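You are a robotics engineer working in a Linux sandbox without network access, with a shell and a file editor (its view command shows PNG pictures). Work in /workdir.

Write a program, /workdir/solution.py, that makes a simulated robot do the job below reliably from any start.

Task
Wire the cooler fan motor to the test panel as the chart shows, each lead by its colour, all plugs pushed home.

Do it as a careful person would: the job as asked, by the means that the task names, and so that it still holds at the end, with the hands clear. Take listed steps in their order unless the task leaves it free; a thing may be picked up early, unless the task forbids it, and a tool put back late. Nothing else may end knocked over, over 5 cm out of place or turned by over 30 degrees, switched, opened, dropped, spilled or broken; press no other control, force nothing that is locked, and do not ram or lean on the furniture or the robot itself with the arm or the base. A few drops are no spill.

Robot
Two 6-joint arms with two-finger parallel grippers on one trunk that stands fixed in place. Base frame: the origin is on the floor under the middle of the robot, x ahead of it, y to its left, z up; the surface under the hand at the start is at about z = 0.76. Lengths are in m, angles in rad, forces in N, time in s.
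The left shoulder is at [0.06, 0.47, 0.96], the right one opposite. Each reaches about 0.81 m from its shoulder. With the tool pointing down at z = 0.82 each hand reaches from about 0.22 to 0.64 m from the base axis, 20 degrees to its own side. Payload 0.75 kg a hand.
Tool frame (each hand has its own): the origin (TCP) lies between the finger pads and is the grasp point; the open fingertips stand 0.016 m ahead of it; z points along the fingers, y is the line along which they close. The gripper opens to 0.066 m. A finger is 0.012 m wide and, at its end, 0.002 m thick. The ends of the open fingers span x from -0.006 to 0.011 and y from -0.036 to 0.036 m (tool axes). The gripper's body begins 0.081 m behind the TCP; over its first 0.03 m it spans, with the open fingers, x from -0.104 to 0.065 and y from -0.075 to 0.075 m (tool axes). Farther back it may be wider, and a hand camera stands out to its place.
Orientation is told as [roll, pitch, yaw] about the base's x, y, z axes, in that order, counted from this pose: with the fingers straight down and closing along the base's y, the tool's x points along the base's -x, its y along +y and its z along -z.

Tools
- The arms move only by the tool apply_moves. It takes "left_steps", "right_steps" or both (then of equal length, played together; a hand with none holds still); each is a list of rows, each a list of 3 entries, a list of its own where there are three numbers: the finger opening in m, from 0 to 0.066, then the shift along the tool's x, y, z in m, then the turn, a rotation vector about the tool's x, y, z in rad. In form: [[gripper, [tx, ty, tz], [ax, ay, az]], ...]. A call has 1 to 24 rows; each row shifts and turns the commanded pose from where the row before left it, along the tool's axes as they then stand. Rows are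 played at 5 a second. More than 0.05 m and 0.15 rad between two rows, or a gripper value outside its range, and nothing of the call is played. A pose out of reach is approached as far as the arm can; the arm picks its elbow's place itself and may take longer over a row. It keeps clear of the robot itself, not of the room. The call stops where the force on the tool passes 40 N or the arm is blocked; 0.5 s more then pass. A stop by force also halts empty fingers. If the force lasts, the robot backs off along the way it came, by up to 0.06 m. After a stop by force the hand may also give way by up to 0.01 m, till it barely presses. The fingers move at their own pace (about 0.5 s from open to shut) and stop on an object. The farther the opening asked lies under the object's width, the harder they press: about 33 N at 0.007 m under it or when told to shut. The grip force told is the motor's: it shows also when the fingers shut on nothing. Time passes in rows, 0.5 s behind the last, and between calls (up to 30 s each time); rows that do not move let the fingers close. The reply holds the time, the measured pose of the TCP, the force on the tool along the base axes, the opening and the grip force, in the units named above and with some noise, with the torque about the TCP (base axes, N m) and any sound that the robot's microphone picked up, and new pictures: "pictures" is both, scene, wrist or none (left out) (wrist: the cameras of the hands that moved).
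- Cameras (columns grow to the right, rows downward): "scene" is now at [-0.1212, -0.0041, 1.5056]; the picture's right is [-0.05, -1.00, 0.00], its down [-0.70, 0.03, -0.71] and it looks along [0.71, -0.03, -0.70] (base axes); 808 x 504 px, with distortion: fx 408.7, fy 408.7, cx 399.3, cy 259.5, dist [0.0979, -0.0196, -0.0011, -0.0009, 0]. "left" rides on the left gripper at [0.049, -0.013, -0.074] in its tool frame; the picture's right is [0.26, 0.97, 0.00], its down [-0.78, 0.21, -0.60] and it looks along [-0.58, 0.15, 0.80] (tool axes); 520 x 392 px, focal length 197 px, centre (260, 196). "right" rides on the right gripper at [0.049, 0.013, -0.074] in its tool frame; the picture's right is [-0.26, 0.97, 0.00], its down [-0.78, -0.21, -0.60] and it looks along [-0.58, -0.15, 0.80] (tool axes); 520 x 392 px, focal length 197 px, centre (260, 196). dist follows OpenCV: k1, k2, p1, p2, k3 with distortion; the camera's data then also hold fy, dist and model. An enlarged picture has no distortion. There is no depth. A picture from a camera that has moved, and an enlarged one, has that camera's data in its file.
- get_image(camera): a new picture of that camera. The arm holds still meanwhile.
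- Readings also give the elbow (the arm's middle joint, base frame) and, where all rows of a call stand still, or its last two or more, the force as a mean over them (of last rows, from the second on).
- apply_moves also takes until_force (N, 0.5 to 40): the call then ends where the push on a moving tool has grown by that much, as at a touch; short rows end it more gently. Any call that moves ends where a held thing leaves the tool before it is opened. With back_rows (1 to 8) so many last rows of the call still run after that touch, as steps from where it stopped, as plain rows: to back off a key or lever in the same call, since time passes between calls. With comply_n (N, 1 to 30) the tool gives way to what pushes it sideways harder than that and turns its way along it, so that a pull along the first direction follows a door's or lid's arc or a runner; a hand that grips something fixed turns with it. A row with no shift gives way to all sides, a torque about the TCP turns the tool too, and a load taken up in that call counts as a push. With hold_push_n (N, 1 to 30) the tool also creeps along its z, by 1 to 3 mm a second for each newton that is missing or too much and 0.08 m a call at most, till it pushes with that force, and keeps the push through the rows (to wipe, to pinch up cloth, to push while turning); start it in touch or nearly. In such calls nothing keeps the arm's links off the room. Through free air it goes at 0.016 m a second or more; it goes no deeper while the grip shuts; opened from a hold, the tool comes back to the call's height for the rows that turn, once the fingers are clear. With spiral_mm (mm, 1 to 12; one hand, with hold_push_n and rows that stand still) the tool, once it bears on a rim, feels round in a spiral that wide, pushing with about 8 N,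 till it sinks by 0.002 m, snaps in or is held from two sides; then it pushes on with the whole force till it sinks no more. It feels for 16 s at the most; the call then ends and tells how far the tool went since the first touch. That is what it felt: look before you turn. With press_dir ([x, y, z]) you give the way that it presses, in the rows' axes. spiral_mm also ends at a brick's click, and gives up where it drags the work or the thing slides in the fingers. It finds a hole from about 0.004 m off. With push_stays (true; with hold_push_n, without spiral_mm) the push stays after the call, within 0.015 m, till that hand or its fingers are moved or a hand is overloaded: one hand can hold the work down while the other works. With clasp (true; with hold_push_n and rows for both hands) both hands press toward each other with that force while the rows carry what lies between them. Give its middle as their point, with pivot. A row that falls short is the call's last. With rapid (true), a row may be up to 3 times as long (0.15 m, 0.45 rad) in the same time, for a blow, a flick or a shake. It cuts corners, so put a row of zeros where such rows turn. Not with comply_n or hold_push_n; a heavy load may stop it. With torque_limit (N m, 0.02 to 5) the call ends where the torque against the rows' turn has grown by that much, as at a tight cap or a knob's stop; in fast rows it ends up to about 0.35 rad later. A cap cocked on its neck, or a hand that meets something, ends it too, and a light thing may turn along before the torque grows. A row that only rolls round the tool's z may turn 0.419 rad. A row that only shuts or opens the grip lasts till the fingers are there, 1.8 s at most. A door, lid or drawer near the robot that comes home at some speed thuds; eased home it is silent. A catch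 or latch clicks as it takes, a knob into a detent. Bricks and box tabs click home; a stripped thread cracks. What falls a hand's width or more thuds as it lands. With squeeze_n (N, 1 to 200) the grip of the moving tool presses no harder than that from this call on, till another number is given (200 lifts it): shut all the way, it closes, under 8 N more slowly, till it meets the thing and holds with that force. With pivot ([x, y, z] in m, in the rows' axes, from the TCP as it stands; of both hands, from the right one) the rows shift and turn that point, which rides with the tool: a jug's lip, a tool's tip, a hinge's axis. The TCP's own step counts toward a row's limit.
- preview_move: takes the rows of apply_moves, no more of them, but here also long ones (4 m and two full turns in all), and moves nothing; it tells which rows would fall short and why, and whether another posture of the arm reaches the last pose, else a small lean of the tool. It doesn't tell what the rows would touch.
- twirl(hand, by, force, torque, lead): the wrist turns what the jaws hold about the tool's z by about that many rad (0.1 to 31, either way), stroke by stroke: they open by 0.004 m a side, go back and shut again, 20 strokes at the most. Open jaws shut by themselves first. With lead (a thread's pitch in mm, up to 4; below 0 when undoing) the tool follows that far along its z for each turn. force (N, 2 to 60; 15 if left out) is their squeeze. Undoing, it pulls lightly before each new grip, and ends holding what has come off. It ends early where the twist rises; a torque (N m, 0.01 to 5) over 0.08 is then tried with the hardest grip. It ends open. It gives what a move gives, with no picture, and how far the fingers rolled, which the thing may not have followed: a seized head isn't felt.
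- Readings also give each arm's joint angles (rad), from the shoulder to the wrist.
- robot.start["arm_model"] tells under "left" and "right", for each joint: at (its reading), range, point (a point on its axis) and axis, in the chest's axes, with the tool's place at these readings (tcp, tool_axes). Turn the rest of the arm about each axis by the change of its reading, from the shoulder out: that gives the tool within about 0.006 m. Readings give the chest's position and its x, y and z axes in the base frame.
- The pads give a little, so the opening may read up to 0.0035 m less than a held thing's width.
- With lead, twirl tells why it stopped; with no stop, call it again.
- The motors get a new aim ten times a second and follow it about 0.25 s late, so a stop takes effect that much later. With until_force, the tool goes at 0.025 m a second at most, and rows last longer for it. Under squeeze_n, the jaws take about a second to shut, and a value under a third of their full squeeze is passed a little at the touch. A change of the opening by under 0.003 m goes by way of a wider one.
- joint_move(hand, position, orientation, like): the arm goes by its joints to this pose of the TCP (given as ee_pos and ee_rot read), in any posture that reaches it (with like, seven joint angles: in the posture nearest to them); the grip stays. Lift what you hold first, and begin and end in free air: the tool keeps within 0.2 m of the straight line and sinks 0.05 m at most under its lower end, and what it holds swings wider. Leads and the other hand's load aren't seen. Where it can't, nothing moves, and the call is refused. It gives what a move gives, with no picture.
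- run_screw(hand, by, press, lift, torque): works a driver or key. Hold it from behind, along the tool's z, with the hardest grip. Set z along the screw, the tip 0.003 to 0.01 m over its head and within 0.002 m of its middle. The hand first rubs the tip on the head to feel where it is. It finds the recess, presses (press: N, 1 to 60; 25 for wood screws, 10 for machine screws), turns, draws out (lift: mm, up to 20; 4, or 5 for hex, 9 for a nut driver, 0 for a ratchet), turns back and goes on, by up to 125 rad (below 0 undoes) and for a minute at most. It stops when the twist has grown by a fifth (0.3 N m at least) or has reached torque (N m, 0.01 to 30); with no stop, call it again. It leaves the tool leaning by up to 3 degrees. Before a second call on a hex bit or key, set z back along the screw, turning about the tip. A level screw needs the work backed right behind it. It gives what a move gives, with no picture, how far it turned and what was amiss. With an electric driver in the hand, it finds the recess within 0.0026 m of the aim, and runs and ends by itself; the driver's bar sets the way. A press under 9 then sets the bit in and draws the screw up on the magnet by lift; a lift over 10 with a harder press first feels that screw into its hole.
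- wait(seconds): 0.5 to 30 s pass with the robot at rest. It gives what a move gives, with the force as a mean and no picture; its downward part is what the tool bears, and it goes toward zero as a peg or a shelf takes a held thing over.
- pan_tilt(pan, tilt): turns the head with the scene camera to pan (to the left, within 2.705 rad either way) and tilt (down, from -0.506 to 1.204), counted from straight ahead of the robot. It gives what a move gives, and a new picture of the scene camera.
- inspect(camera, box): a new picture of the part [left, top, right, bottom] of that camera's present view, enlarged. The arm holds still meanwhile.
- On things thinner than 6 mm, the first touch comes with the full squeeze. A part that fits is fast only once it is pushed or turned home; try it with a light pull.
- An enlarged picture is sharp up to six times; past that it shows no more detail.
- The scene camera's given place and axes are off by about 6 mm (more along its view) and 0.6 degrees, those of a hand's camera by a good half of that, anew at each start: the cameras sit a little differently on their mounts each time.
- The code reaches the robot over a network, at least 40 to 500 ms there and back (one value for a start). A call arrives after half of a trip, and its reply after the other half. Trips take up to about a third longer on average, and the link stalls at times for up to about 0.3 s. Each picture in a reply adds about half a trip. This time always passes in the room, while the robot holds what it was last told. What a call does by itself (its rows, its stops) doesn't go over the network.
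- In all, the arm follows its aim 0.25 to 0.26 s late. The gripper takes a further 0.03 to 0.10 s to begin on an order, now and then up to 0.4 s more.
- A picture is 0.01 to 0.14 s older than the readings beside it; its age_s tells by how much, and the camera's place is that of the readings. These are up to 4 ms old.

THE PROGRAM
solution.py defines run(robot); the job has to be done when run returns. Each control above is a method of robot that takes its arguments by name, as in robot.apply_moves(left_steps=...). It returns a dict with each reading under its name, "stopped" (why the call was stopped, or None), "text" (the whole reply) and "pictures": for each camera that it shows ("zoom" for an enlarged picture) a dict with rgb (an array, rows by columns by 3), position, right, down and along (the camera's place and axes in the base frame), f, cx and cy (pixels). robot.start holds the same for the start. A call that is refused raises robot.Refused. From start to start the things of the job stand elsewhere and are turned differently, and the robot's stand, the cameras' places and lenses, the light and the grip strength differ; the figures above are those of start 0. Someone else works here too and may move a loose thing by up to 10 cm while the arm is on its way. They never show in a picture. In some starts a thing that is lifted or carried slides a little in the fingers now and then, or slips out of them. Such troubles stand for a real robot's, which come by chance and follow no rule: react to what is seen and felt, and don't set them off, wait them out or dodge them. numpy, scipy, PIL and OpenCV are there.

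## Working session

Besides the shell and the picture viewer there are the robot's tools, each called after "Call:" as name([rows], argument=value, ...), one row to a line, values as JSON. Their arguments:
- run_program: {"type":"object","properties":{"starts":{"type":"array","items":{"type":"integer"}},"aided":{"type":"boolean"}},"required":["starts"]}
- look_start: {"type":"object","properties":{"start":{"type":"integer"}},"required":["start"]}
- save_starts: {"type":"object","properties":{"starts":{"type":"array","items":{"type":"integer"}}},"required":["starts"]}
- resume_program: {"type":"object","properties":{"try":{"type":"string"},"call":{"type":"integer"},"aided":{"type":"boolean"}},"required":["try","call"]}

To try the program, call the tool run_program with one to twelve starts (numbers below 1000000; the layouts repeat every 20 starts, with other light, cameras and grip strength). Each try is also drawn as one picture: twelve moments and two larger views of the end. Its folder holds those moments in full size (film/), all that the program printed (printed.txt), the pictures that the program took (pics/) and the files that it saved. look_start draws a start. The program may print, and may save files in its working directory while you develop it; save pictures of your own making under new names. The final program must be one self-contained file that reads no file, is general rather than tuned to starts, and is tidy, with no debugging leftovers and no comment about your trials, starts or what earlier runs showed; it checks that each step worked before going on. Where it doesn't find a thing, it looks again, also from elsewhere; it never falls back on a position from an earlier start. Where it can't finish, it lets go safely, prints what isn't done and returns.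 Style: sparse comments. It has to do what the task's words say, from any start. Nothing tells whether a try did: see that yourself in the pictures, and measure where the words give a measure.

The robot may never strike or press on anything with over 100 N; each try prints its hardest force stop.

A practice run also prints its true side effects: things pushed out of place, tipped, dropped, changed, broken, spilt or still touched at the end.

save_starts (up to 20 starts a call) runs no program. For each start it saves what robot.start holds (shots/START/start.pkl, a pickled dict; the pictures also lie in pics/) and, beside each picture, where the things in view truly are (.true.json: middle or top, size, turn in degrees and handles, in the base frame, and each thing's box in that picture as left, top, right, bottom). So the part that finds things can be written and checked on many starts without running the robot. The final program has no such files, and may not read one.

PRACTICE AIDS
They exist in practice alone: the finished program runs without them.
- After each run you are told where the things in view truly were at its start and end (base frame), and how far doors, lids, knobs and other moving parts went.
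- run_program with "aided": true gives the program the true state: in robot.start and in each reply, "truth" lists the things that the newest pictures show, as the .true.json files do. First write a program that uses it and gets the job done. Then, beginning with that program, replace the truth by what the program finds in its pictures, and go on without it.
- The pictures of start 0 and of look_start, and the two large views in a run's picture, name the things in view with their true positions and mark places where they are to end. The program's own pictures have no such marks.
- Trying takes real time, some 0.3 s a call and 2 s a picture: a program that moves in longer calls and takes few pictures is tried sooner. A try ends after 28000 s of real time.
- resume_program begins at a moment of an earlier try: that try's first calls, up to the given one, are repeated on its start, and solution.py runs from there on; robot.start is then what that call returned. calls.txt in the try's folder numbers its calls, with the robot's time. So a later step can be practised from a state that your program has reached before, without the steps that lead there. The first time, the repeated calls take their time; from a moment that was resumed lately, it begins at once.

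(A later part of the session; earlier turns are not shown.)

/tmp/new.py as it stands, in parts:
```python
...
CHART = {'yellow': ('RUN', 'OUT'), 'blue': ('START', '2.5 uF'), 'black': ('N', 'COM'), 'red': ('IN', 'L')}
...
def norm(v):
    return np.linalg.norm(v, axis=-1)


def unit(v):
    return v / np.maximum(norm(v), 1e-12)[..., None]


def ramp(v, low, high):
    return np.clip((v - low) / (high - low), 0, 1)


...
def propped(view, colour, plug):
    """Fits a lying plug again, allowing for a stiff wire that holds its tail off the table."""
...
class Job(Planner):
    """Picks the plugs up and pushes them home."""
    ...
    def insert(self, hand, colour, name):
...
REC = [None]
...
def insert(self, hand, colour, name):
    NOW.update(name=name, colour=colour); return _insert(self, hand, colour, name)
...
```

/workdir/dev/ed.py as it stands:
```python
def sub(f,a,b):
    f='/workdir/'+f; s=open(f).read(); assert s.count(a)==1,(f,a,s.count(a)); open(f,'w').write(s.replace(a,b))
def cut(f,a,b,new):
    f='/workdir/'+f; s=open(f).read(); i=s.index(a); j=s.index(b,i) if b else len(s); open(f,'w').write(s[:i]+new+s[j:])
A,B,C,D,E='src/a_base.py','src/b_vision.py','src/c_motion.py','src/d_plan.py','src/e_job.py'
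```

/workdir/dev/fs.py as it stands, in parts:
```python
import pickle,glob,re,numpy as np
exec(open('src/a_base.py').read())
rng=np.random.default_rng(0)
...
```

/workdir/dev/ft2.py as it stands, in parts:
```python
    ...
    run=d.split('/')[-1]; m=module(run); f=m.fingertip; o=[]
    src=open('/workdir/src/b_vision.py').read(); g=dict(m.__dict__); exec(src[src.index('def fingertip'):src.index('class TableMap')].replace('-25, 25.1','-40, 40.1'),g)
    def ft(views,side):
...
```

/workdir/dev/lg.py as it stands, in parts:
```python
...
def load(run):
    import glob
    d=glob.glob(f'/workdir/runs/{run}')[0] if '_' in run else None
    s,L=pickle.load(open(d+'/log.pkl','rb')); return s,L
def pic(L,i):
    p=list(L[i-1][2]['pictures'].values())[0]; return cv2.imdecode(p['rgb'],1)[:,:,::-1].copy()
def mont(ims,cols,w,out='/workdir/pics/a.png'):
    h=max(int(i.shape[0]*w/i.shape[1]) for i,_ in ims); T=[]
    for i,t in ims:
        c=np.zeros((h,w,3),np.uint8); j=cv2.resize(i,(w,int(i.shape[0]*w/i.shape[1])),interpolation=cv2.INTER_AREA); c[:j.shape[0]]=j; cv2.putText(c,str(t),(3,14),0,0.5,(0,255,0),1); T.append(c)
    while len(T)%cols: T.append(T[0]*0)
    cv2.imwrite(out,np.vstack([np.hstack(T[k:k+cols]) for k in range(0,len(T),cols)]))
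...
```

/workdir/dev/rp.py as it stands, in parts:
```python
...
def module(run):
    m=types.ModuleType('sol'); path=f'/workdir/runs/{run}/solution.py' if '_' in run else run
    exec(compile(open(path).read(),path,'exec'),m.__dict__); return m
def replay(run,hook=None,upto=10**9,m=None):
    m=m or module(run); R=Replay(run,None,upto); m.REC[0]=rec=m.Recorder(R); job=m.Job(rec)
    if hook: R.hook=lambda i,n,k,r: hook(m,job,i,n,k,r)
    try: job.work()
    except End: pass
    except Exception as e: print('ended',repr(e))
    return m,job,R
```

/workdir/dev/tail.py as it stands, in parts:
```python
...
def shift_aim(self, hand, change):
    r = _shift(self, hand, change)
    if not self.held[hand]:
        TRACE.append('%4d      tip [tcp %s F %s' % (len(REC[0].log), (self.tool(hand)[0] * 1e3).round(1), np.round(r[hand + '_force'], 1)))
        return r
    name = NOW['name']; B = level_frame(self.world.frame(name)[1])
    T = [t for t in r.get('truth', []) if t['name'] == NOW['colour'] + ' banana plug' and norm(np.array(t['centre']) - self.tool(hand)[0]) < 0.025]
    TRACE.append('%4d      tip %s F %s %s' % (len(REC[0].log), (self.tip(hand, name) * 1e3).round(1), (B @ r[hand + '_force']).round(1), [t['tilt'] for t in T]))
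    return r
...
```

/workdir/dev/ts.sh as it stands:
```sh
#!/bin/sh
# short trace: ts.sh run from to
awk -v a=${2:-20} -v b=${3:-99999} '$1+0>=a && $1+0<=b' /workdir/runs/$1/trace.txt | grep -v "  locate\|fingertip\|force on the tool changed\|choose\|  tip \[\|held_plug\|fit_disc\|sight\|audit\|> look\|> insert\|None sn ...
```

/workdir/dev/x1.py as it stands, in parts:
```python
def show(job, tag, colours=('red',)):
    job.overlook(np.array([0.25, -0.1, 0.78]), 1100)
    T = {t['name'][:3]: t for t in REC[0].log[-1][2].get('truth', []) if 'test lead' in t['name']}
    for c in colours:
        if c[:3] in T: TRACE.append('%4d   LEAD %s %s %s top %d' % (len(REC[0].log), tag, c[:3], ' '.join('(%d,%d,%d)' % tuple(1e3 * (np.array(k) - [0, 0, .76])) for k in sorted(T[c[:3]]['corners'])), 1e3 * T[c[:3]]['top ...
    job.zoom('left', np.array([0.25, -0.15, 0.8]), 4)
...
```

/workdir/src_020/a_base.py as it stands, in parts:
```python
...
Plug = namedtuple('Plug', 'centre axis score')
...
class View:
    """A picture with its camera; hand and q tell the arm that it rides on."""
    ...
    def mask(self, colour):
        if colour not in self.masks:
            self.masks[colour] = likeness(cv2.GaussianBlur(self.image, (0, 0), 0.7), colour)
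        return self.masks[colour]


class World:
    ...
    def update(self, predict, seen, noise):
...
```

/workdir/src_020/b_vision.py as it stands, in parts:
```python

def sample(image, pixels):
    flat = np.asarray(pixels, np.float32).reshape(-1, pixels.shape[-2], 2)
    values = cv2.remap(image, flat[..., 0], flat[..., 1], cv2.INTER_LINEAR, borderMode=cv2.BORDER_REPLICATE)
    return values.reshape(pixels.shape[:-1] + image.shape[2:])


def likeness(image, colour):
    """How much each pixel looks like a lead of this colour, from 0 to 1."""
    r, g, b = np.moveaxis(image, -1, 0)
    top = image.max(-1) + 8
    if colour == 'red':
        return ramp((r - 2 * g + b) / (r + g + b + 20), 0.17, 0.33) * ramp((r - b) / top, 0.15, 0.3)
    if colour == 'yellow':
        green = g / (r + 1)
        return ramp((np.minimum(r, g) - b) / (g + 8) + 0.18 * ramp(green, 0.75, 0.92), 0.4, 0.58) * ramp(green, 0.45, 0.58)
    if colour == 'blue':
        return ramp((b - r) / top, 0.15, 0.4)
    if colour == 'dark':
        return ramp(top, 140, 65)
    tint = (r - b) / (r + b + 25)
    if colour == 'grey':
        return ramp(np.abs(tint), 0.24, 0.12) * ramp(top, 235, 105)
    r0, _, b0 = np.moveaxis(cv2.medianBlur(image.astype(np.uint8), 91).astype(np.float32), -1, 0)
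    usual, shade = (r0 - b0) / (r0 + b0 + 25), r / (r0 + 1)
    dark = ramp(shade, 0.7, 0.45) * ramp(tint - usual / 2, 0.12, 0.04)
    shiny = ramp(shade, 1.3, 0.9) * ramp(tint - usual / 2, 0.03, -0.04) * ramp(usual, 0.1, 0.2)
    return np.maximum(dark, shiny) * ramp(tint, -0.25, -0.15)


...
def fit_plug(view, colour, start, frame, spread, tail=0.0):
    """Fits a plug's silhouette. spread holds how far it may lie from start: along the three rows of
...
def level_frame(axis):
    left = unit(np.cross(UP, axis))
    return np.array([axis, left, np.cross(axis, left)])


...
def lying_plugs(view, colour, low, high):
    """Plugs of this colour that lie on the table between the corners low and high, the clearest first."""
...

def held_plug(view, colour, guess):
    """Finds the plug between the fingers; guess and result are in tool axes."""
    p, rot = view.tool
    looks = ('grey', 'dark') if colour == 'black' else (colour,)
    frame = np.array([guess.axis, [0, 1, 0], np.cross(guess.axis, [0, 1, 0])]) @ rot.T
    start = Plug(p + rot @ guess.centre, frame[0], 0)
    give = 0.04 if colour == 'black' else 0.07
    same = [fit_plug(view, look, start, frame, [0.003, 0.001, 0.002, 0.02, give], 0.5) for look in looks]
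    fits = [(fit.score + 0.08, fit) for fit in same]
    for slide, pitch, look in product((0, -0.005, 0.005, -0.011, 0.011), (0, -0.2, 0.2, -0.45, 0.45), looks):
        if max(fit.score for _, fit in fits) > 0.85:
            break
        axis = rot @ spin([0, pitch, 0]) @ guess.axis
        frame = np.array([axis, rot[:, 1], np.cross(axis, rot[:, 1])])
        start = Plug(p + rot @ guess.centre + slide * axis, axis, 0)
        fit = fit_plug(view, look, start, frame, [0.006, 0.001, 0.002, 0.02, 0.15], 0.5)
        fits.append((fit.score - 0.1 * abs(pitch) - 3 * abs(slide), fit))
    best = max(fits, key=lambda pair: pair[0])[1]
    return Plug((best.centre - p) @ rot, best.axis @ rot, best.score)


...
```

```bash
cd /workdir && dev/ts.sh 020_start104 20 700 | grep -v "next_lead\|LEAD\|td ->" | head -60; grep TRUTH runs/020_start104/trace.txt | sed -n '1,5p;9,12p' | cut -c1-200
```

```text
 23 > pick (blue, 0.4 left t21 s0 [441.6 141.6 765.8],[0.39 -0.92 -0. ],0.91) START))
 31 > hang (left, blue, START, 0)
 60 push (left, START, [-0. 0.0003]) -> True
 66 > pick (blue, 2.9 right t26 s24 [424.6 -36.6 765.8],[0.24 -0.97 -0. ],0.92) 2.5 uF))
 101 > regrip (right, 2.5 uF)
 111 push (right, 2.5 uF, [-0. 0.0003]) -> True
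 117 > pick (yellow, 0.7 left t16 s0 [450.9 217.9 765.8],[-0.48 -0.88 0.01],0.91) RUN))
 119 spot SETBACK the yellow plug is not where it was seen
 123 > pick (yellow, 1.7 left t16 s0 [412.4 239. 765.8],[-0.48 -0.88 0.01],0.90) RUN))
 125 spot SETBACK the yellow plug is not where it was seen
 129 > pick (yellow, 2.4 left t16 s12 [450.9 217.8 765.8],[-0.48 -0.88 0.01],0.91) RUN))
 131 spot SETBACK the yellow plug is not where it was seen
 135 > pick (black, 2.2 right t26 s0 [594.7 -357.7 765.9],[-0.35 0.94 0. ],0.98) N))
 144 > hang (right, black, N, 0)
 173 push (right, N, [-0. 0.0003]) -> True
 179 > pick (black, 0.3 left t31 s0 [427.4 79. 765.8],[0.85 0.53 -0. ],0.96) COM))
 210 > regrip (left, COM)
 222 push (left, COM, [-0. 0.0003]) -> True
 228 > pick (red, 0.9 right t26 s0 [390.1 -335.8 765.8],[-0.04 1. 0. ],0.99) IN))
 264 push (right, IN, [-0. 0.0003]) -> True
 270 > pick (red, 0.2 right t26 s0 [427.7 -305.2 765.8],[0.82 -0.57 -0. ],1.00) L))
 308 push (right, L, [-0. 0.0003]) -> True
 314 > pick (yellow, 0.7 left t16 s0 [451.3 217.9 765.8],[-0.49 -0.87 0.01],0.89) RUN))
 316 spot SETBACK the yellow plug is not where it was seen
 320 > pick (yellow, 1.7 left t16 s0 [412.9 239.1 765.8],[-0.49 -0.87 0. ],0.89) RUN))
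 322 spot SETBACK the yellow plug is not where it was seen
 326 > pick (yellow, 2.4 left t16 s12 [451.3 217.9 765.8],[-0.49 -0.87 0.01],0.90) RUN))
 328 spot SETBACK the yellow plug is not where it was seen
 332 > pick (yellow, 3.4 left t16 s12 [412.9 239.1 765.8],[-0.49 -0.87 0.01],0.88) RUN))
 334 spot SETBACK the yellow plug is not where it was seen
 338 > pick (yellow, 4.1 left t16 s-12 [451.3 217.9 765.8],[-0.49 -0.87 0.01],0.90) RUN))
 347 > hang (left, yellow, RUN, 0)
 373 push (left, RUN, [-0. 0.0003]) -> False
 395 push (left, RUN, [0.0004 0.0011]) -> True
 401 > search (yellow)
 411 > unplug (RUN)
 428 ! None pop 
 429 pull (left, RUN) -> True
 431 > hang (left, yellow, RUN, 0.0300)
 460 push (left, RUN, [-0. 0.0003]) -> True
 466 > search (yellow)
 476 > unplug (RUN)
 492 ! None pop 
 493 pull (left, RUN) -> True
 495 > hang (left, yellow, RUN, -0.0200)
 526 push (left, RUN, [-0. 0.0003]) -> True
 532 > unplug (RUN)
 549 ! None pop 
 550 pull (left, RUN) -> True
 552 > hang (left, yellow, RUN, 0)
 580 push (left, RUN, [-0. 0.0003]) -> True
 586 > unplug (RUN)
 601 ! None pop 
 602 pull (left, RUN) -> True
 604 > hang (left, yellow, RUN, 0.0300)
 633 > regrip (left, RUN)
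 642 push (left, RUN, [-0. 0.0003]) -> True
 648 > make_room (motor)
 651 > make_room (panel)
   6   TRUTH bla(559,-369,6|90) bla(600,-353,6|90) blu(406,123,6|90) blu(446,141,6|90) red(396,-332,6|90) red(440,-330,6|90) yel(415,238,6|90) yel(453,217,6|90)
  23   TRUTH bla(559,-369,6|90) bla(600,-353,6|90) blu(406,123,6|90) blu(446,141,6|90) red(396,-332,6|90) red(440,-330,6|90) yel(415,238,6|90) yel(453,217,6|90)
  66   TRUTH bla(559,-369,6|90) bla(600,-353,6|90) blu(429,-38,6|90) blu(491,105,42|91) red(396,-332,6|90) red(440,-330,6|90) yel(415,238,6|90) yel(453,217,6|90)
 117   TRUTH bla(559,-369,6|90) bla(600,-353,6|90) blu(483,-109,42|90) blu(491,105,42|91) red(396,-332,6|90) red(440,-330,6|90) yel(415,238,6|90) yel(453,217,6|90)
 123   TRUTH bla(559,-369,6|90) bla(600,-353,6|90) blu(483,-109,42|90) blu(491,105,42|91) red(396,-332,6|90) red(440,-330,6|90) yel(415,238,6|90) yel(453,217,6|90)
 228   TRUTH bla(489,65,42|89) bla(492,-25,42|90) blu(482,-109,42|90) blu(491,105,42|90) red(396,-332,6|90) red(440,-330,6|90) yel(415,238,6|90) yel(453,217,6|90)
 270   TRUTH bla(489,65,42|89) bla(492,-25,42|90) blu(482,-109,42|90) blu(491,105,42|90) red(437,-305,6|90) red(473,-193,42|91) yel(415,238,6|90) yel(453,217,6|90)
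 314   TRUTH bla(489,65,42|89) bla(492,-25,42|90) blu(483,-109,42|90) blu(491,105,42|90) red(469,-234,42|90) red(473,-192,42|91) yel(415,238,6|90) yel(453,217,6|90)
 320   TRUTH bla(489,65,42|89) bla(492,-25,42|90) blu(483,-109,42|90) blu(491,105,42|90) red(469,-234,42|90) red(473,-192,42|91) yel(415,238,6|90) yel(453,217,6|90)
```

```bash
cd /workdir && cat dev/lg.py; awk '$1+0>=398 && $1+0<=412' runs/020_start104/trace.txt | cut -c1-220; python3 dev/lg.py 3 620 020_start104 119-119 125-125 340-340 342-342 399-400
```

```text
import pickle,cv2,numpy as np,sys
def load(run):
    import glob
    d=glob.glob(f'/workdir/runs/{run}')[0] if '_' in run else None
    s,L=pickle.load(open(d+'/log.pkl','rb')); return s,L
def pic(L,i):
    p=list(L[i-1][2]['pictures'].values())[0]; return cv2.imdecode(p['rgb'],1)[:,:,::-1].copy()
def mont(ims,cols,w,out='/workdir/pics/a.png'):
    h=max(int(i.shape[0]*w/i.shape[1]) for i,_ in ims); T=[]
    for i,t in ims:
        c=np.zeros((h,w,3),np.uint8); j=cv2.resize(i,(w,int(i.shape[0]*w/i.shape[1])),interpolation=cv2.INTER_AREA); c[:j.shape[0]]=j; cv2.putText(c,str(t),(3,14),0,0.5,(0,255,0),1); T.append(c)
    while len(T)%cols: T.append(T[0]*0)
    cv2.imwrite(out,np.vstack([np.hstack(T[k:k+cols]) for k in range(0,len(T),cols)]))
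if __name__=='__main__':
    cols,w=int(sys.argv[1]),int(sys.argv[2]); ims=[]
    for a in sys.argv[3:]:
        if '_' in a: s,L=load(a); name=a[9:]
        elif '-' in a:
            lo,hi=map(int,a.split('-')); ims+=[(pic(L,i),f'{name}:{i}') for i in range(lo,min(hi,len(L))+1) if not isinstance(L[i-1][2],str) and L[i-1][2]['pictures']]
        else: ims.append((pic(L,int(a)),f'{name}:{a}'))
    mont(ims,cols,w)
 401   locate ((view, view, view)) -> True
 401   TRUTH bla(489,65,42|90) bla(492,-25,42|90) blu(483,-109,42|90) blu(491,105,42|90) red(469,-234,42|90) red(473,-192,42|91) yel(422,1,33|90) yel(495,145,42|90)
 401   audit () -> None
 401   next_lead () -> yellow
 401   loose_plugs (yellow, (view, view, view)) -> ()
 401 > search (yellow)
 403   loose_plugs (yellow, (view)) -> ()
 405   loose_plugs (yellow, (view)) -> ()
 407   loose_plugs (yellow, (view)) -> ()
 410   loose_plugs (yellow, (view)) -> (Plug([542.4 193.5 765.8],[ 1.    0.05 -0.  ],0.76))
 411   choose (yellow, (Plug([542.4 193.5 765.8],[ 1.    0.05 -0.  ],0.76)), (Plug([542.4 193.5 765.8],[ 1.    0.05 -0.  ],0.76))) -> None
 411 > unplug (RUN)
```

View /workdir/pics/a.png

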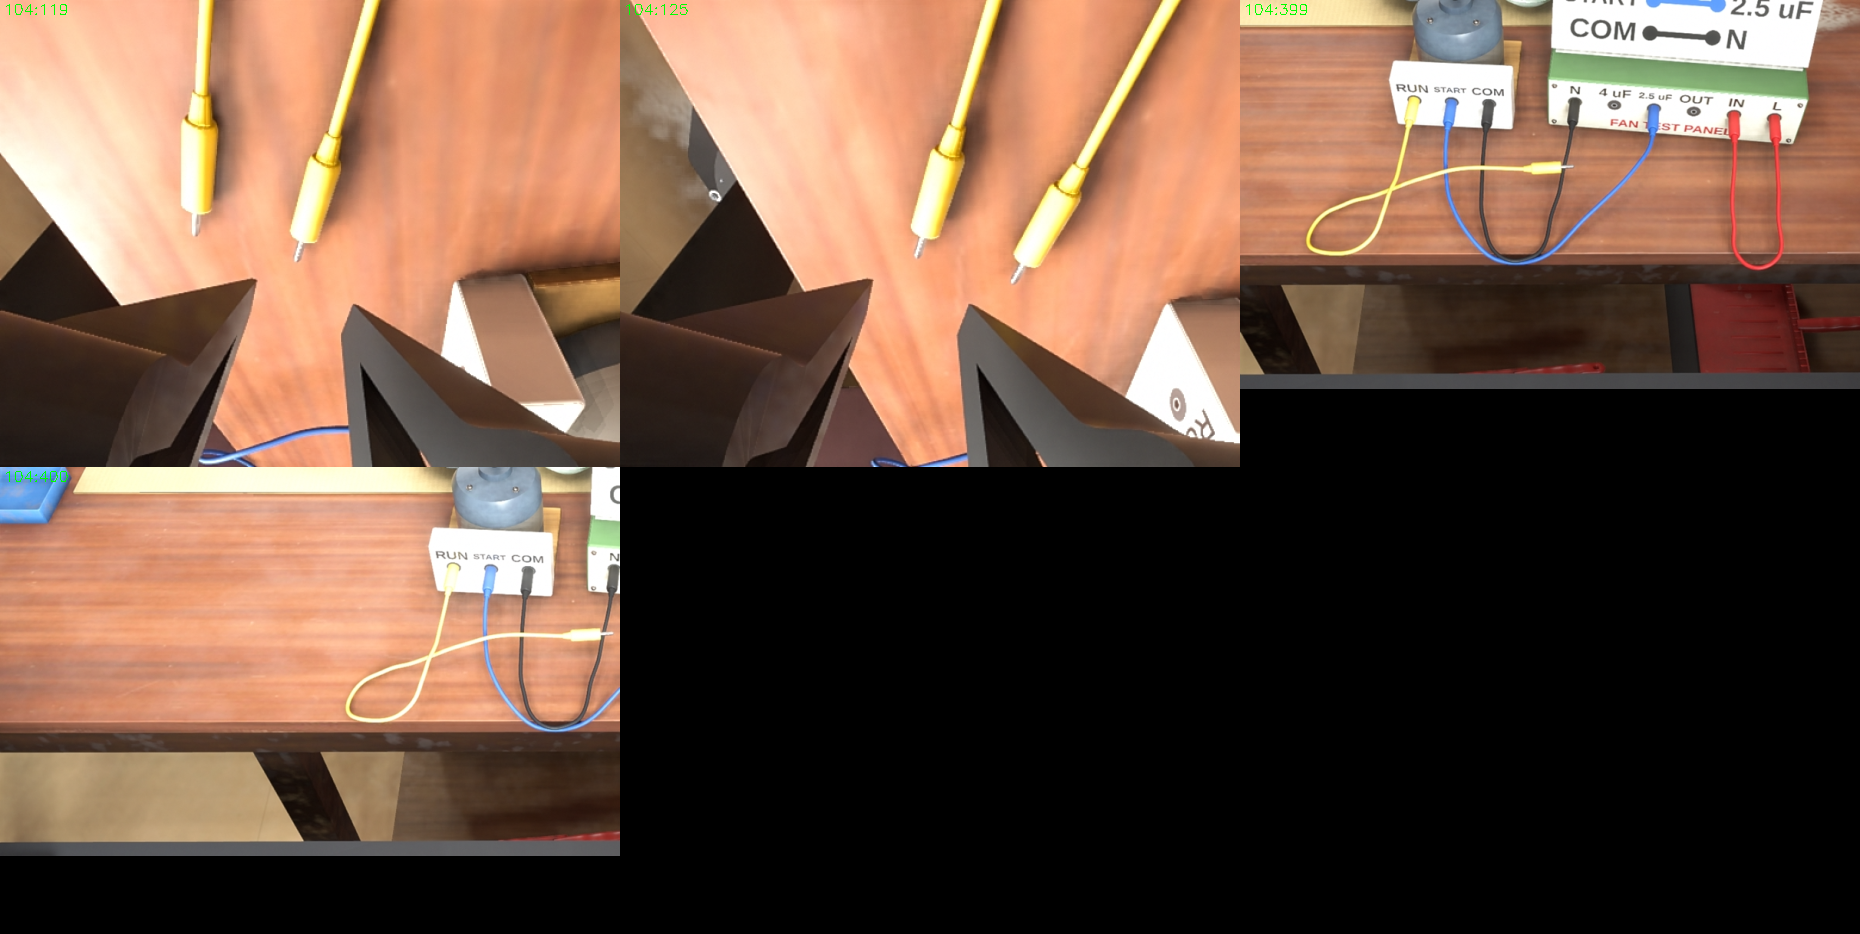

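```bash
cd /workdir && cat > dev/ym.py <<'EOF'
import sys; sys.path.insert(0,'dev')
from lg import *
exec(open('src/a_base.py').read()); exec(open('src/b_vision.py').read())
ims=[]
for a in sys.argv[2:]:
    d,i=a.split(':'); s,L=load(d); im=pic(L,int(i)); m=likeness(cv2.GaussianBlur(im.astype(np.float32),(0,0),0.7),sys.argv[1])
    ims+=[(im,a[9:]),(np.repeat((m*255).astype(np.uint8)[...,None],3,2),'')]
mont(ims,4,440)
EOF
python3 - <<'EOF'
import sys; sys.path.insert(0,'/workdir/dev')
from lg import *
s,L=load('020_start104')
for i,pts in ((119,[(200,170),(200,205),(188,200),(315,200),(305,235),(250,150),(100,140),(30,60),(460,340)]),(400,[(585,168),(452,110),(500,170),(200,200),(250,10),(470,100)]),(399,[(305,168),(172,112)])):
    im=pic(L,i); k=im.shape[1]/620; print(i,[im[int(v*k),int(u*k)][::-1].tolist() for u,v in pts])
EOF
python3 dev/ym.py yellow 020_start104:119 020_start104:400
```

```text
119 [[255, 255, 159], [255, 255, 151], [255, 255, 255], [255, 255, 218], [255, 255, 231], [241, 164, 126], [255, 221, 194], [255, 205, 169], [254, 254, 255]]
400 [[255, 255, 254], [255, 255, 242], [255, 252, 233], [208, 147, 123], [254, 254, 230], [255, 255, 255]]
399 [[255, 255, 213], [255, 255, 183]]
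```

View /workdir/pics/a.png

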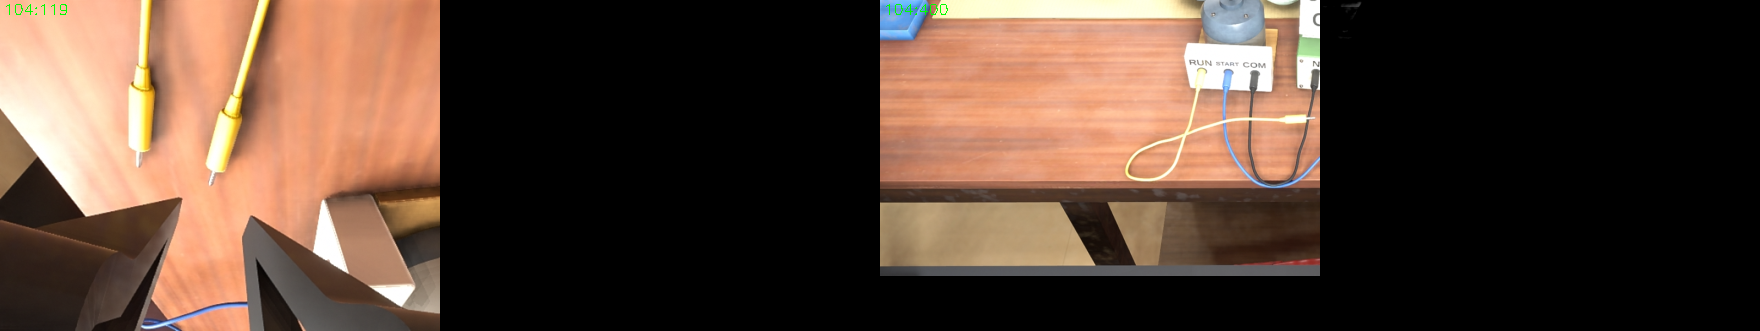

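```bash
cd /workdir && sed -i 's/im.astype(np.float32)/im[...,::-1].astype(np.float32)/' dev/ym.py && ls dev/*.py | tr '\n' ' '; cat dev/rp.py; cat dev/ds.py 2>/dev/null | head -40; du -sh dev runs; df -h . | tail -1
```

```text
dev/a1.py dev/a10.py dev/a11.py dev/a2.py dev/a3.py dev/a4.py dev/a5.py dev/a6.py dev/a7.py dev/a8.py dev/a9.py dev/b1.py dev/b2.py dev/bb.py dev/bb2.py dev/bl.py dev/blk.py dev/dp.py dev/ds.py dev/ds2.py dev/e1.py dev/e2.py dev/e3.py dev/e4.py dev/e5.py dev/e6.py dev/e7.py dev/e8.py dev/ed.py dev/end.py dev/exp1.py dev/exp2.py dev/ext.py dev/f1.py dev/fake.py dev/fk.py dev/fk2.py dev/fr.py dev/fr2.py dev/fr3.py dev/fs.py dev/ft.py dev/ft2.py dev/ft3.py dev/g1.py dev/g2.py dev/g3.py dev/g4.py dev/g5.py dev/g6.py dev/g7.py dev/g8.py dev/g9.py dev/h1.py dev/hv.py dev/hv2.py dev/kin.py dev/lay.py dev/lay2.py dev/lay3.py dev/leads.py dev/lg.py dev/lib0.py dev/m1.py dev/mont.py dev/p1.py dev/pc.py dev/pu.py dev/pu2.py dev/rp.py dev/rs.py dev/sn.py dev/t1.py dev/t2.py dev/t3.py dev/t4.py dev/t5.py dev/t6.py dev/t7.py dev/t8.py dev/t9.py dev/tail.py dev/td.py dev/td2.py dev/te.py dev/tk.py dev/tk2.py dev/tp1.py dev/tp2.py dev/tp3.py dev/tplan.py dev/tv1.py dev/vis0.py dev/vs.py dev/vs2.py dev/wl.py dev/x1.py dev/ym.py import sys; sys.path.insert(0,'/workdir/dev')
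from lg import *
import glob, types
class End(BaseException): pass
class Replay:
    class Refused(Exception): pass
    def __init__(s,run,hook=None,upto=10**9):
        s.start,s.L=load(run); s.i=0; s.hook=hook; s.upto=upto
    def __getattr__(s,name):
        def call(**k):
            if s.i>=min(len(s.L),s.upto): raise End
            n,kk,r=s.L[s.i]; s.i+=1
            if n!=name: print('replay diverged at',s.i,n,name); raise End
            if isinstance(r,str): raise s.Refused(r)
            r=dict(r,pictures={c:dict(p,rgb=cv2.imdecode(p['rgb'],1)) for c,p in r.get('pictures',{}).items()})
            if s.hook: s.hook(s.i,n,kk,r)
            return r
        return call
def module(run):
    m=types.ModuleType('sol'); path=f'/workdir/runs/{run}/solution.py' if '_' in run else run
    exec(compile(open(path).read(),path,'exec'),m.__dict__); return m
def replay(run,hook=None,upto=10**9,m=None):
    m=m or module(run); R=Replay(run,None,upto); m.REC[0]=rec=m.Recorder(R); job=m.Job(rec)
    if hook: R.hook=lambda i,n,k,r: hook(m,job,i,n,k,r)
    try: job.work()
    except End: pass
    except Exception as e: print('ended',repr(e))
    return m,job,R
# collects lying_plugs calls of runs into dev/lying.pkl
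import sys,pickle,os; from rp import *
out=pickle.load(open('lying.pkl','rb')) if os.path.exists('lying.pkl') else {}
for run in sys.argv[1:]:
    m=module(run); f=m.lying_plugs; rows=[]; truth=[None]
    def g(view,colour,low,high):
        r=f(view,colour,low,high)
        if view.hand and colour=='black' or r and colour=='black':
            d=dict(view.__dict__,masks={},image=cv2.imencode('.png',view.image.astype(np.uint8))[1]); rows.append((len(m.REC[0].log),d,colour,low,high,[tuple(p) for p in r]))
        return r
    m.lying_plugs=g
    replay(run,m=m); out[run]=rows; print(run,len(rows))
pickle.dump(out,open('lying.pkl','wb'))
1.2G	dev
6.0G	runs
/dev/vda        252G  8.6G   73G  11% /
```

```bash
cd /workdir && rm -f dev/hv_* dev/ds_01[45]* && cat > dev/sp.py <<'EOF'
# collects spot / scene / held views of runs
import sys,pickle,os; from rp import *
def pack(v): return dict(v.__dict__,masks={},image=cv2.imencode('.png',v.image.astype(np.uint8))[1])
for run in sys.argv[1:]:
    m=module(run); S=[];H=[];V=[];F=[]; cur={}
    f=m.lying_plugs; sp=m.Job.spot; hp=m.held_plug; lp=m.Job.loose_plugs; fd=m.fit_disc
    def g(view,colour,low,high): cur['view']=view; return f(view,colour,low,high)
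    def spot(self,hand,colour,plug,reach):
        r=None
        try: r=sp(self,hand,colour,plug,reach); return r
        finally: S.append((len(m.REC[0].log),pack(cur['view']),colour,tuple(plug),reach,r and tuple(r[1])))
    def held(view,colour,guess):
        r=hp(view,colour,guess); H.append((len(m.REC[0].log),pack(view),colour,tuple(guess),tuple(r))); return r
    def disc(view,*a):
        r=fd(view,*a); F.append((len(H)-1,a,r)); return r
    def loose(self,colour,views):
        r=lp(self,colour,views); i=len(m.REC[0].log)
        if views and not views[0].hand and colour==self.colour:
            T=[t['centre'] for n,k,x in m.REC[0].log[-3:] for t in x.get('truth',[]) if t['name']==colour+' banana plug' and t['centre'][2]<0.775]
            V.append((i,[pack(v) for v in views],colour,list(set(map(tuple,T))),[tuple(p) for p in r]))
        return r
    m.lying_plugs=g; m.Job.spot=spot; m.held_plug=held; m.Job.loose_plugs=loose; m.fit_disc=disc
    replay(run,m=m); pickle.dump((S,H,V,F),open('/workdir/dev/sp_%s.pkl'%run,'wb')); print(run,len(S),len(H),len(V),flush=True)
EOF
cd dev && time (ls ../runs | grep "^020\|^019" | xargs -P2 -n4 python3 sp.py) 2>&1 | grep -v "^the\|^Not" | paste - - - -
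```

```text
Still running in the background as job /tmp/bash_jobs.1000/1ddb88d8dc5d (pid 10854).
```

```bash
cd /workdir && dev/ts.sh 020_start109 205 660 | grep -v "next_lead\|LEAD\|td ->" | head -50; grep TRUTH runs/020_start109/trace.txt | awk '$1>200 && $1<600' | cut -c1-60 | paste - -
```

```text
 205 push (right, 2.5 uF, [-0. 0.0003]) -> True
 211 > pick (black, 1.4 right t26 s0 [448. -362.1 765.8],[0.43 0.9 0. ],0.94) N))
 219 > hang (right, black, N, 0)
 253 push (right, N, [-0. 0.0003]) -> True
 259 > pick (black, 0.7 left t16 s0 [276.2 24.1 765.8],[0.94 0.34 -0.01],0.93) COM))
 263 spot SETBACK the black plug is not where it was seen
 269 > pick (black, 2.3 left t16 s-12 [276.5 24.3 765.8],[0.94 0.34 -0.01],0.93) COM))
 273 spot SETBACK the black plug is not where it was seen
 279 > unplug (N)
 295 ! None pop 
 296 pull (right, N) -> True
 298 > hang (right, black, COM, 0.0300)
 325 push (right, COM, [-0. 0.0003]) -> False
 348 > regrip (right, COM)
 356 ! stopped in row 2 (right hand): the arm was blocked; the commanded pose is now the measured one None 
 357 push (right, COM, [0.0006 0.0001]) -> False
 359 > lay (right, black)
 367 > pick (red, 1.4 right t26 s0 [246.2 -386.8 765.8],[-0.31 0.95 0. ],1.00) IN))
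 403 push (right, IN, [-0. 0.0003]) -> True
 409 > pick (red, 0.3 right t26 s0 [293.6 -325.6 765.8],[0.92 -0.4 -0. ],0.90) L))
 445 push (right, L, [-0. 0.0003]) -> True
 451 > pick (black, 5.1 left t16 s12 [243.8 27.7 765.8],[0.36 0.93 -0. ],0.96) COM))
 455 STRAYS 267 blocking 0 t>=10 h 6-26
 488 push (left, COM, [-0. 0.0003]) -> True
 494 > unplug (COM)
 510 ! None pop 
 511 pull (left, COM) -> True
 513 > hang (left, black, N, -0.0200)
 548 > regrip (left, N)
 555 push (left, N, [-0. 0.0003]) -> True
 561 > unplug (N)
 575 ! None pop 
 576 pull (right, N) -> True
 578 > hang (right, black, COM, 0)
 611 push (right, COM, [-0. 0.0003]) -> True
 618 > pick (black, 2.5 right t26 s0 [262.1 -81.1 765.9],[0.55 -0.83 0. ],0.95) N))
 651 push (right, N, [-0. 0.0003]) -> True
 657 UNITS fan(390,-148|-85)
 657 > make_room (motor)
 211   TRUTH bla(415,-347,6|90) bla(455,-367,6|90) blu(313,-	 259   TRUTH bla(287,20,7|82) bla(307,-49,42|90) blu(313,-13
 269   TRUTH bla(288,20,7|82) bla(307,-49,42|90) blu(313,-13	 279   TRUTH bla(288,21,7|82) bla(307,-49,42|90) blu(313,-13
 367   TRUTH bla(254,26,6|90) bla(285,-134,6|90) blu(313,-13	 409   TRUTH bla(254,26,6|90) bla(285,-134,6|90) blu(313,-13
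 451   TRUTH bla(254,26,6|90) bla(285,-134,6|90) blu(313,-13	 494   TRUTH bla(288,-135,6|90) bla(323,62,42|90) blu(313,-1
 561   TRUTH bla(288,-17,7|83) bla(307,-49,42|90) blu(313,-1	
```

```bash
cd /workdir && cat /tmp/bash_jobs.1000/1ddb88d8dc5d/stdout; awk '$1+0>=259 && $1+0<=279' runs/020_start109/trace.txt | grep "spot\|choose" | cut -c1-200;  awk '$1+0>=338 && $1+0<=360' runs/020_start109/trace.txt | sed 's/  */ /g' | cut -c1-70 | paste - -; python3 dev/lg.py 3 520 020_start109 257-257 261-263 273-273 492-492 559-559
```

```text
 259   choose (black, (Plug([276.2  24.1 765.8],[ 0.94  0.34 -0.01],0.93)), (Plug([276.2  24.1 765.8],[ 0.94  0.34 -0.01],0.93))) -> Plan(0.7 left t16 s0 Plug([276.2  24.1 765.8],[ 0.94  0.34 -0.01],0
 261   spot (left, black, Plug([276.2  24.1 765.8],[ 0.94  0.34 -0.01],0.93), 0.0250) -> (view, Plug([276.8  25.8 763.5],[ 0.95  0.3  -0.03],1.00))
 263   spot SETBACK the black plug is not where it was seen
 269   choose (black, (Plug([276.5  24.3 765.8],[ 0.94  0.34 -0.01],0.93)), (Plug([276.5  24.3 765.8],[ 0.94  0.34 -0.01],0.93))) -> Plan(2.3 left t16 s-12 Plug([276.5  24.3 765.8],[ 0.94  0.34 -0.01]
 271   spot (left, black, Plug([276.5  24.3 765.8],[ 0.94  0.34 -0.01],0.93), 0.0250) -> (view, Plug([277.7  25.4 763.4],[ 0.95  0.31 -0.04],1.00))
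 273   spot SETBACK the black plug is not where it was seen
 279   choose (black, (Plug([277.   24.4 765.8],[ 0.94  0.33 -0.01],0.94)), (Plug([277.   24.4 765.8],[ 0.94  0.33 -0.01],0.94))) -> Plan(4.5 left t21 s12 Plug([277.   24.4 765.8],[ 0.94  0.33 -0.01],
 338 tip [ 5.1 -0. -0.9] F [-0.2 1.8 2.8] [90]	 339 tip [ 5.4 0.1 -1.1] F [-2.3 -0.7 4.5] [90]
 340 tip [ 7.2 -0.1 -1.3] F [-4.2 1.5 3.4] [91]	 341 tip [ 7.8 -0.1 -1.4] F [-4.9 -3.7 3.8] [91]
 342 tip [10.4 -0.3 -1.5] F [-6.4 -3.2 2.1] [91]	 343 tip [10.9 -0.2 -1.4] F [-7.5 -7.9 3.1] [91]
 344 tip [12.3 -0.4 -1.4] F [-8.9 -3.8 4.8] [92]	 345 tip [12.6 0. -1.8] F [-10.6 -3.7 4.6] [92]
 346 tip [12.7 0. -2.1] F [-12.9 -2.2 3.5] [93]	 347 tip [13.2 0. -2.4] F [-15.1 -3. 4.8] [93]
 348 tip [13.1 0.3 -2.7] F [ 2.4 15.1 -0.2] [94]	 348 > regrip (right, COM)
 351 tip [11.3 0.4 -3.8] F [0.4 5.4 0.4] [90]	 352 tip [11.5 0.3 -3.7] F [-4.5 11. 0.1] [90]
 353 tip [11.5 0.3 -3.7] F [-6.2 10.4 0.1] [90]	 354 tip [11.6 0.2 -3.6] F [-8.2 7.8 -0.3] [90]
 355 tip [12.2 -0.5 -3.5] F [-10.8 4.5 -2.8] [90]	 356 ! stopped in row 2 (right hand): the arm was blocked; the command
 356 tip [12.5 0.2 -3.7] F [1.2 4. 0. ] [89]	 357 tip [12.5 0.3 -3.7] F [-0.5 3.7 4.2] [90]
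 357 push (right, COM, [0.0006 0.0001]) -> False	 359 insert SETBACK the right arm did not get through
 359 > recover ()	 359 > lay (right, black)
```

View /workdir/pics/a.png

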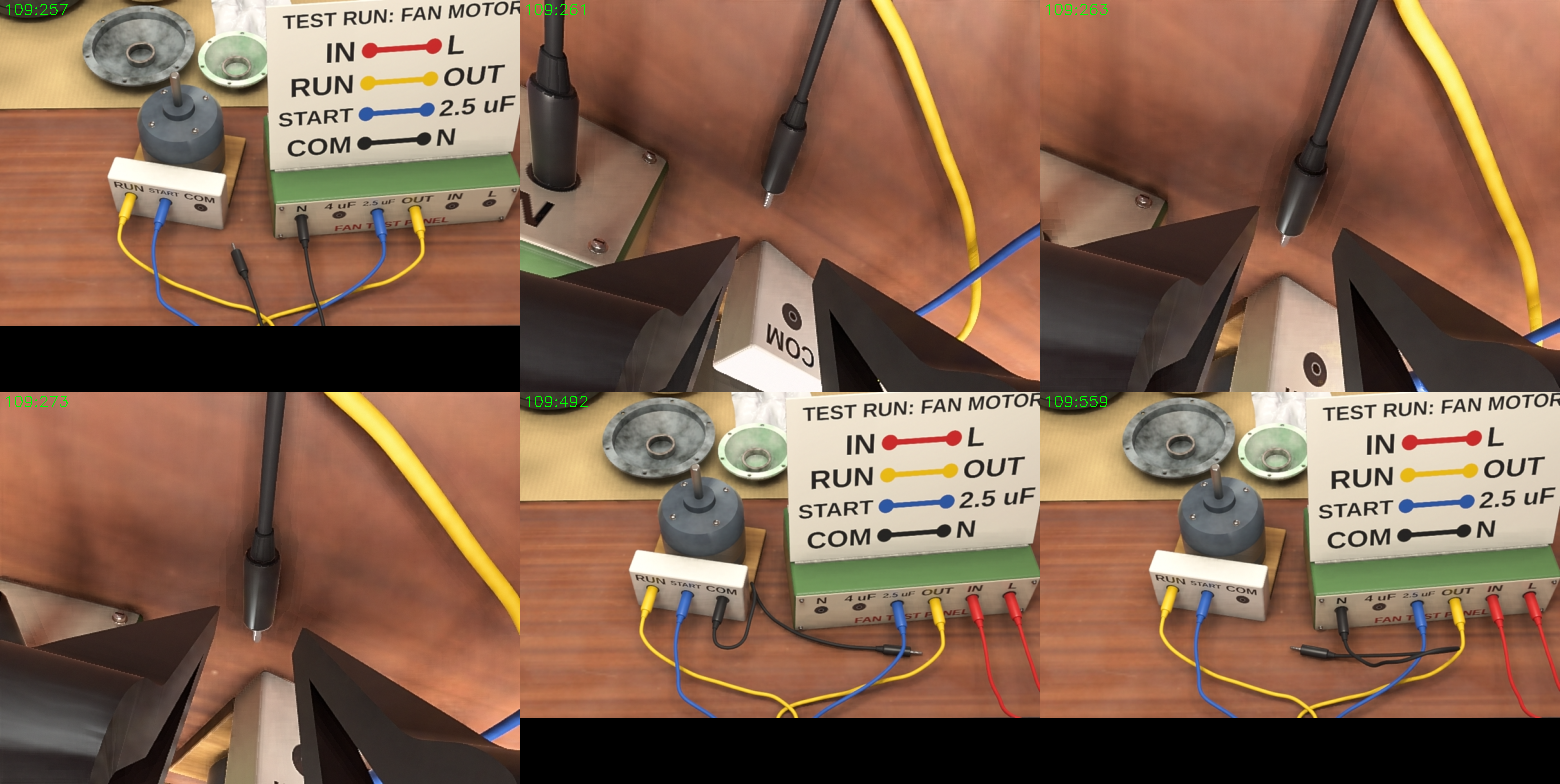

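```bash
cd /workdir && cat > dev/sq.py <<'EOF'
import sys,pickle,glob
exec(open('/workdir/src/a_base.py').read()); exec(open('/workdir/src/b_vision.py').read())
def unpack(d,gain=1.0):
    v=View.__new__(View); v.__dict__.update(d); v.masks={}
    v.image=np.minimum(cv2.imdecode(d['image'],1).astype(np.float32)*gain,255); return v
def data(run): return pickle.load(open('/workdir/dev/sp_%s.pkl'%run,'rb'))
RUNS=sorted(f[16:-4] for f in glob.glob('/workdir/dev/sp_*.pkl'))
EOF
cat > /tmp/t.py <<'EOF'
exec(open('/workdir/dev/sq.py').read())
sys.path.insert(0,'/workdir/dev'); from lg import mont
ims=[]
for run,ids in (('020_start109',(263,273)),('020_start104',(119,316))):
    for i,d,colour,plug,reach,res in data(run)[0]:
        if i in ids:
            v=unpack(d); plug=Plug(*plug); f=fit_plug(v,colour,plug,level_frame(plug.axis),[0.004,0.004,0.001,0.15,0.02])
            print(i,[(round(p.score,2)) for p in lying_plugs(v,colour,plug.centre-reach,plug.centre+reach)],'direct',f.score,(f.centre-plug.centre).round(4))
            m=np.repeat((v.mask(colour)*255).astype(np.uint8)[...,None],3,2); ims.append((m,i))
mont(ims,4,400)
for run in RUNS:
    print(run[9:],[(s[0],s[2][:3],s[4]) for s in data(run)[0] if s[5] is None],end='; ')
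EOF
python3 /tmp/t.py
```

```text
263 [] direct 0.5964912280701754 [ 0.0023  0.0014 -0.002 ]
273 [] direct 0.2982456140350877 [ 0.0014  0.0017 -0.0013]
119 [] direct 0.559322033898305 [0.0026 0.0003 0.0005]
316 [] direct 0.5932203389830508 [0.0019 0.     0.0008]
80 []; 81 []; 82 []; 87 []; 88 []; 91 []; 92 []; 97 []; 98 []; 99 []; 102 []; 103 [(507, 'yel', 0.025)]; 104 [(119, 'yel', 0.025), (125, 'yel', 0.025), (131, 'yel', 0.025), (316, 'yel', 0.025), (322, 'yel', 0.025), (328, 'yel', 0.025), (334, 'yel', 0.025)]; 105 []; 106 []; 108 []; 109 [(263, 'bla', 0.012), (273, 'bla', 0.012)]; 110 []; 113 []; 114 []; 115 []; 116 []; 
```

View /workdir/pics/a.png

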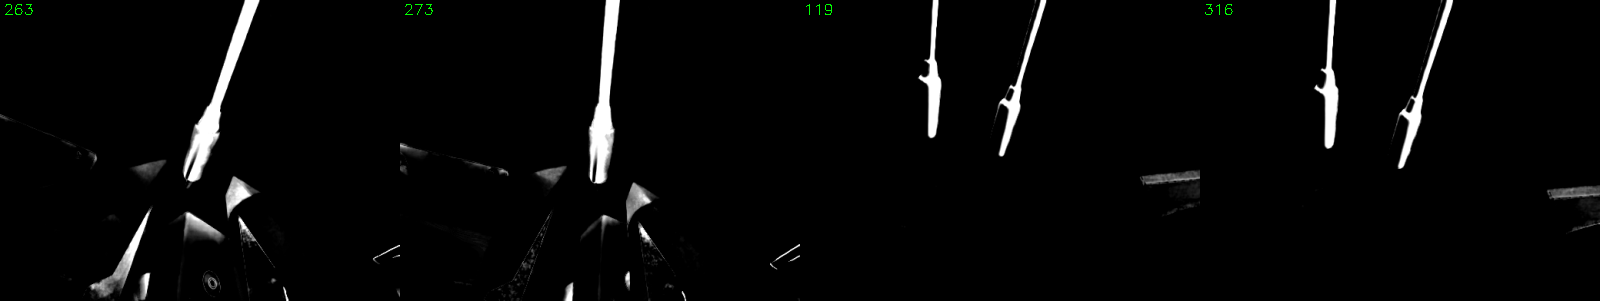

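```bash
cd /workdir && cat > dev/st.py <<'EOF'
exec(open('/workdir/dev/sq.py').read())
from multiprocessing import Pool
def old(v,colour,plug,reach):
    found=[o for o in lying_plugs(v,colour,plug.centre-reach,plug.centre+reach) if o.score>0.55 and o.axis@unit(plug.axis*[1,1,0])>0.85]
    return min(found,key=lambda o:norm(o.centre-plug.centre)-0.04*o.score) if found else None
f=globals().get('refind',old) if sys.argv[1]=='new' else old
G=(0.6,1.0,1.3,1.7)
def one(run):
    cv2.setNumThreads(1); O=[]
    for k,(i,d,colour,plug,reach,res) in enumerate(data(run)[0]):
        if run.endswith('103') and i>500 or (k%2 != int(run[-1])%2 and res and len(sys.argv)<3): continue
        for g in G:
            r=f(unpack(d,g),colour,Plug(*plug),reach); ref=Plug(*(res or plug))
            e=np.nan if r is None else norm((r.centre-ref.centre)[:2])
            O.append((run[9:],i,colour,g,e,res is not None))
    return O
with Pool(2) as p: O=sum(p.map(one,RUNS),[])
for c in CHART:
    print(c.ljust(7),' | '.join('g%.1f n%d miss %d off %d'%(g,len(E),np.isnan(E).sum(),np.sum(E>0.004)) for g in G for E in [np.array([o[4] for o in O if o[2]==c and o[3]==g])]))
print([(o[0],o[1],o[2][:3],o[3],round(o[4]*1e3,1)) for o in O if o[3]==1 and not o[4]<0.003])
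pickle.dump(O,open('/tmp/st.pkl','wb'))
EOF
time python3 dev/st.py old
```

```text
yellow  g0.6 n57 miss 7 off 0 | g1.0 n57 miss 7 off 0 | g1.3 n57 miss 8 off 0 | g1.7 n57 miss 8 off 0
blue    g0.6 n48 miss 0 off 0 | g1.0 n48 miss 0 off 0 | g1.3 n48 miss 0 off 0 | g1.7 n48 miss 2 off 0
black   g0.6 n51 miss 1 off 0 | g1.0 n51 miss 2 off 0 | g1.3 n51 miss 2 off 0 | g1.7 n51 miss 2 off 0
red     g0.6 n45 miss 0 off 0 | g1.0 n45 miss 0 off 0 | g1.3 n45 miss 0 off 0 | g1.7 n45 miss 3 off 0
[('91', 330, 'bla', 1.0, np.float64(3.5)), ('104', 119, 'yel', 1.0, nan), ('104', 125, 'yel', 1.0, nan), ('104', 131, 'yel', 1.0, nan), ('104', 316, 'yel', 1.0, nan), ('104', 322, 'yel', 1.0, nan), ('104', 328, 'yel', 1.0, nan), ('104', 334, 'yel', 1.0, nan), ('109', 263, 'bla', 1.0, nan), ('109', 273, 'bla', 1.0, nan), ('114', 355, 'red', 1.0, np.float64(3.9))]
real	0m48.965s
user	1m24.983s
sys	0m7.260s
```

```bash
cd /workdir && cat > /tmp/e2.py <<'EOF'
from ed import *
sub(B,"""    if colour == 'blue':
""","""    if colour == 'bleached':
        yellow = likeness(image, 'yellow')
        return np.maximum(yellow, ramp(g, 230, 250) * cv2.dilate(yellow, np.ones((41, 41), np.uint8)))
    if colour == 'blue':
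""")
sub(B,'''def held_plug(''','''def refind(view, colour, plug, reach):
    """The lying plug that is within reach of where it was seen before, if there is one."""
    frame, found = level_frame(unit(plug.axis * [1, 1, 0])), []
    for look in LOOKS.get(colour, [colour]):
        fits = lying_plugs(view, look, plug.centre - reach, plug.centre + reach)
        if not fits:
            fit = fit_plug(view, look, plug, frame, [0.004, 0.004, 0.003, 0.1, 0.05])
            fits = [fit._replace(score=fit.score - 0.1)]
        found += [(norm(fit.centre - plug.centre) - 0.04 * fit.score, look, fit) for fit in fits
                  if fit.score > 0.55 and fit.axis @ frame[0] > 0.85]
        if any(fit.score > 0.8 for _, _, fit in found):
            break
    return propped(view, *min(found, key=lambda entry: entry[0])[1:]) if found else None


def held_plug(''')
sub(B,"""def sample(image, pixels):""","""# The ways in which a plug of a colour may show.
LOOKS = {'yellow': ('yellow', 'bleached'), 'black': ('black', 'grey', 'dark')}


def sample(image, pixels):""")
EOF
PYTHONPATH=dev python3 /tmp/e2.py && time python3 dev/st.py new; cat > /tmp/t.py <<'EOF'
exec(open('/workdir/dev/sq.py').read())
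for run,ids in (('020_start109',(261,263,273)),('020_start104',(119,316,340,342))):
    for i,d,colour,plug,reach,res in data(run)[0]:
        if i in ids:
            v=unpack(d); plug=Plug(*plug)
            for look in LOOKS[colour]:
                f=fit_plug(v,look,plug,level_frame(plug.axis),[0.004,0.004,0.003,0.1,0.05])
                print(i,look,[(round(p.score,2),(1e3*(p.centre-plug.centre)).round(1)) for p in lying_plugs(v,look,plug.centre-reach,plug.centre+reach)],'direct %.2f'%f.score,(1e3*(f.centre-plug.centre)).round(1))
EOF
python3 /tmp/t.py
```

```text
yellow  g0.6 n57 miss 7 off 0 | g1.0 n57 miss 0 off 0 | g1.3 n57 miss 0 off 0 | g1.7 n57 miss 4 off 0
blue    g0.6 n48 miss 0 off 0 | g1.0 n48 miss 0 off 0 | g1.3 n48 miss 0 off 0 | g1.7 n48 miss 1 off 1
black   g0.6 n51 miss 0 off 0 | g1.0 n51 miss 0 off 0 | g1.3 n51 miss 0 off 0 | g1.7 n51 miss 0 off 0
red     g0.6 n45 miss 0 off 0 | g1.0 n45 miss 0 off 0 | g1.3 n45 miss 0 off 1 | g1.7 n45 miss 0 off 1
[]
261 black [(np.float64(0.89), array([-0.9,  1. , -0. ]))] direct 1.00 [ 1.   1.9 -3.1]
261 grey [(np.float64(0.88), array([-0.9,  1. , -0. ]))] direct 0.86 [ 1.8  2.3 -3.9]
261 dark [] direct 0.41 [ 0.8  1.7 -2.5]
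263 black [] direct 0.56 [ 3.3  1.8 -2.7]
263 grey [(np.float64(0.75), array([-1.6, -0.1,  2.3]))] direct 0.70 [ 1.8  1.2 -0.9]
263 dark [] direct 0.26 [ 1.6  0.8 -1.3]
273 black [] direct 0.47 [ 4.3  2.5 -4.3]
273 grey [(np.float64(0.72), array([-1.9,  0.2,  2.4]))] direct 0.56 [0.7 0.9 0.2]
273 dark [] direct 0.05 [ 0.1  3.5 -1. ]
119 yellow [] direct 0.54 [2.6 0.3 0.5]
119 bleached [(np.float64(0.97), array([2.5, 0. , 0. ]))] direct 0.97 [2.6 0.4 0.6]
316 yellow [] direct 0.58 [1.9 0.3 1.3]
316 bleached [(np.float64(0.98), array([ 1.7, -0.4,  0. ]))] direct 0.95 [2.  0.2 0.9]
real	2m10.578s
user	3m58.882s
sys	0m7.345s
```

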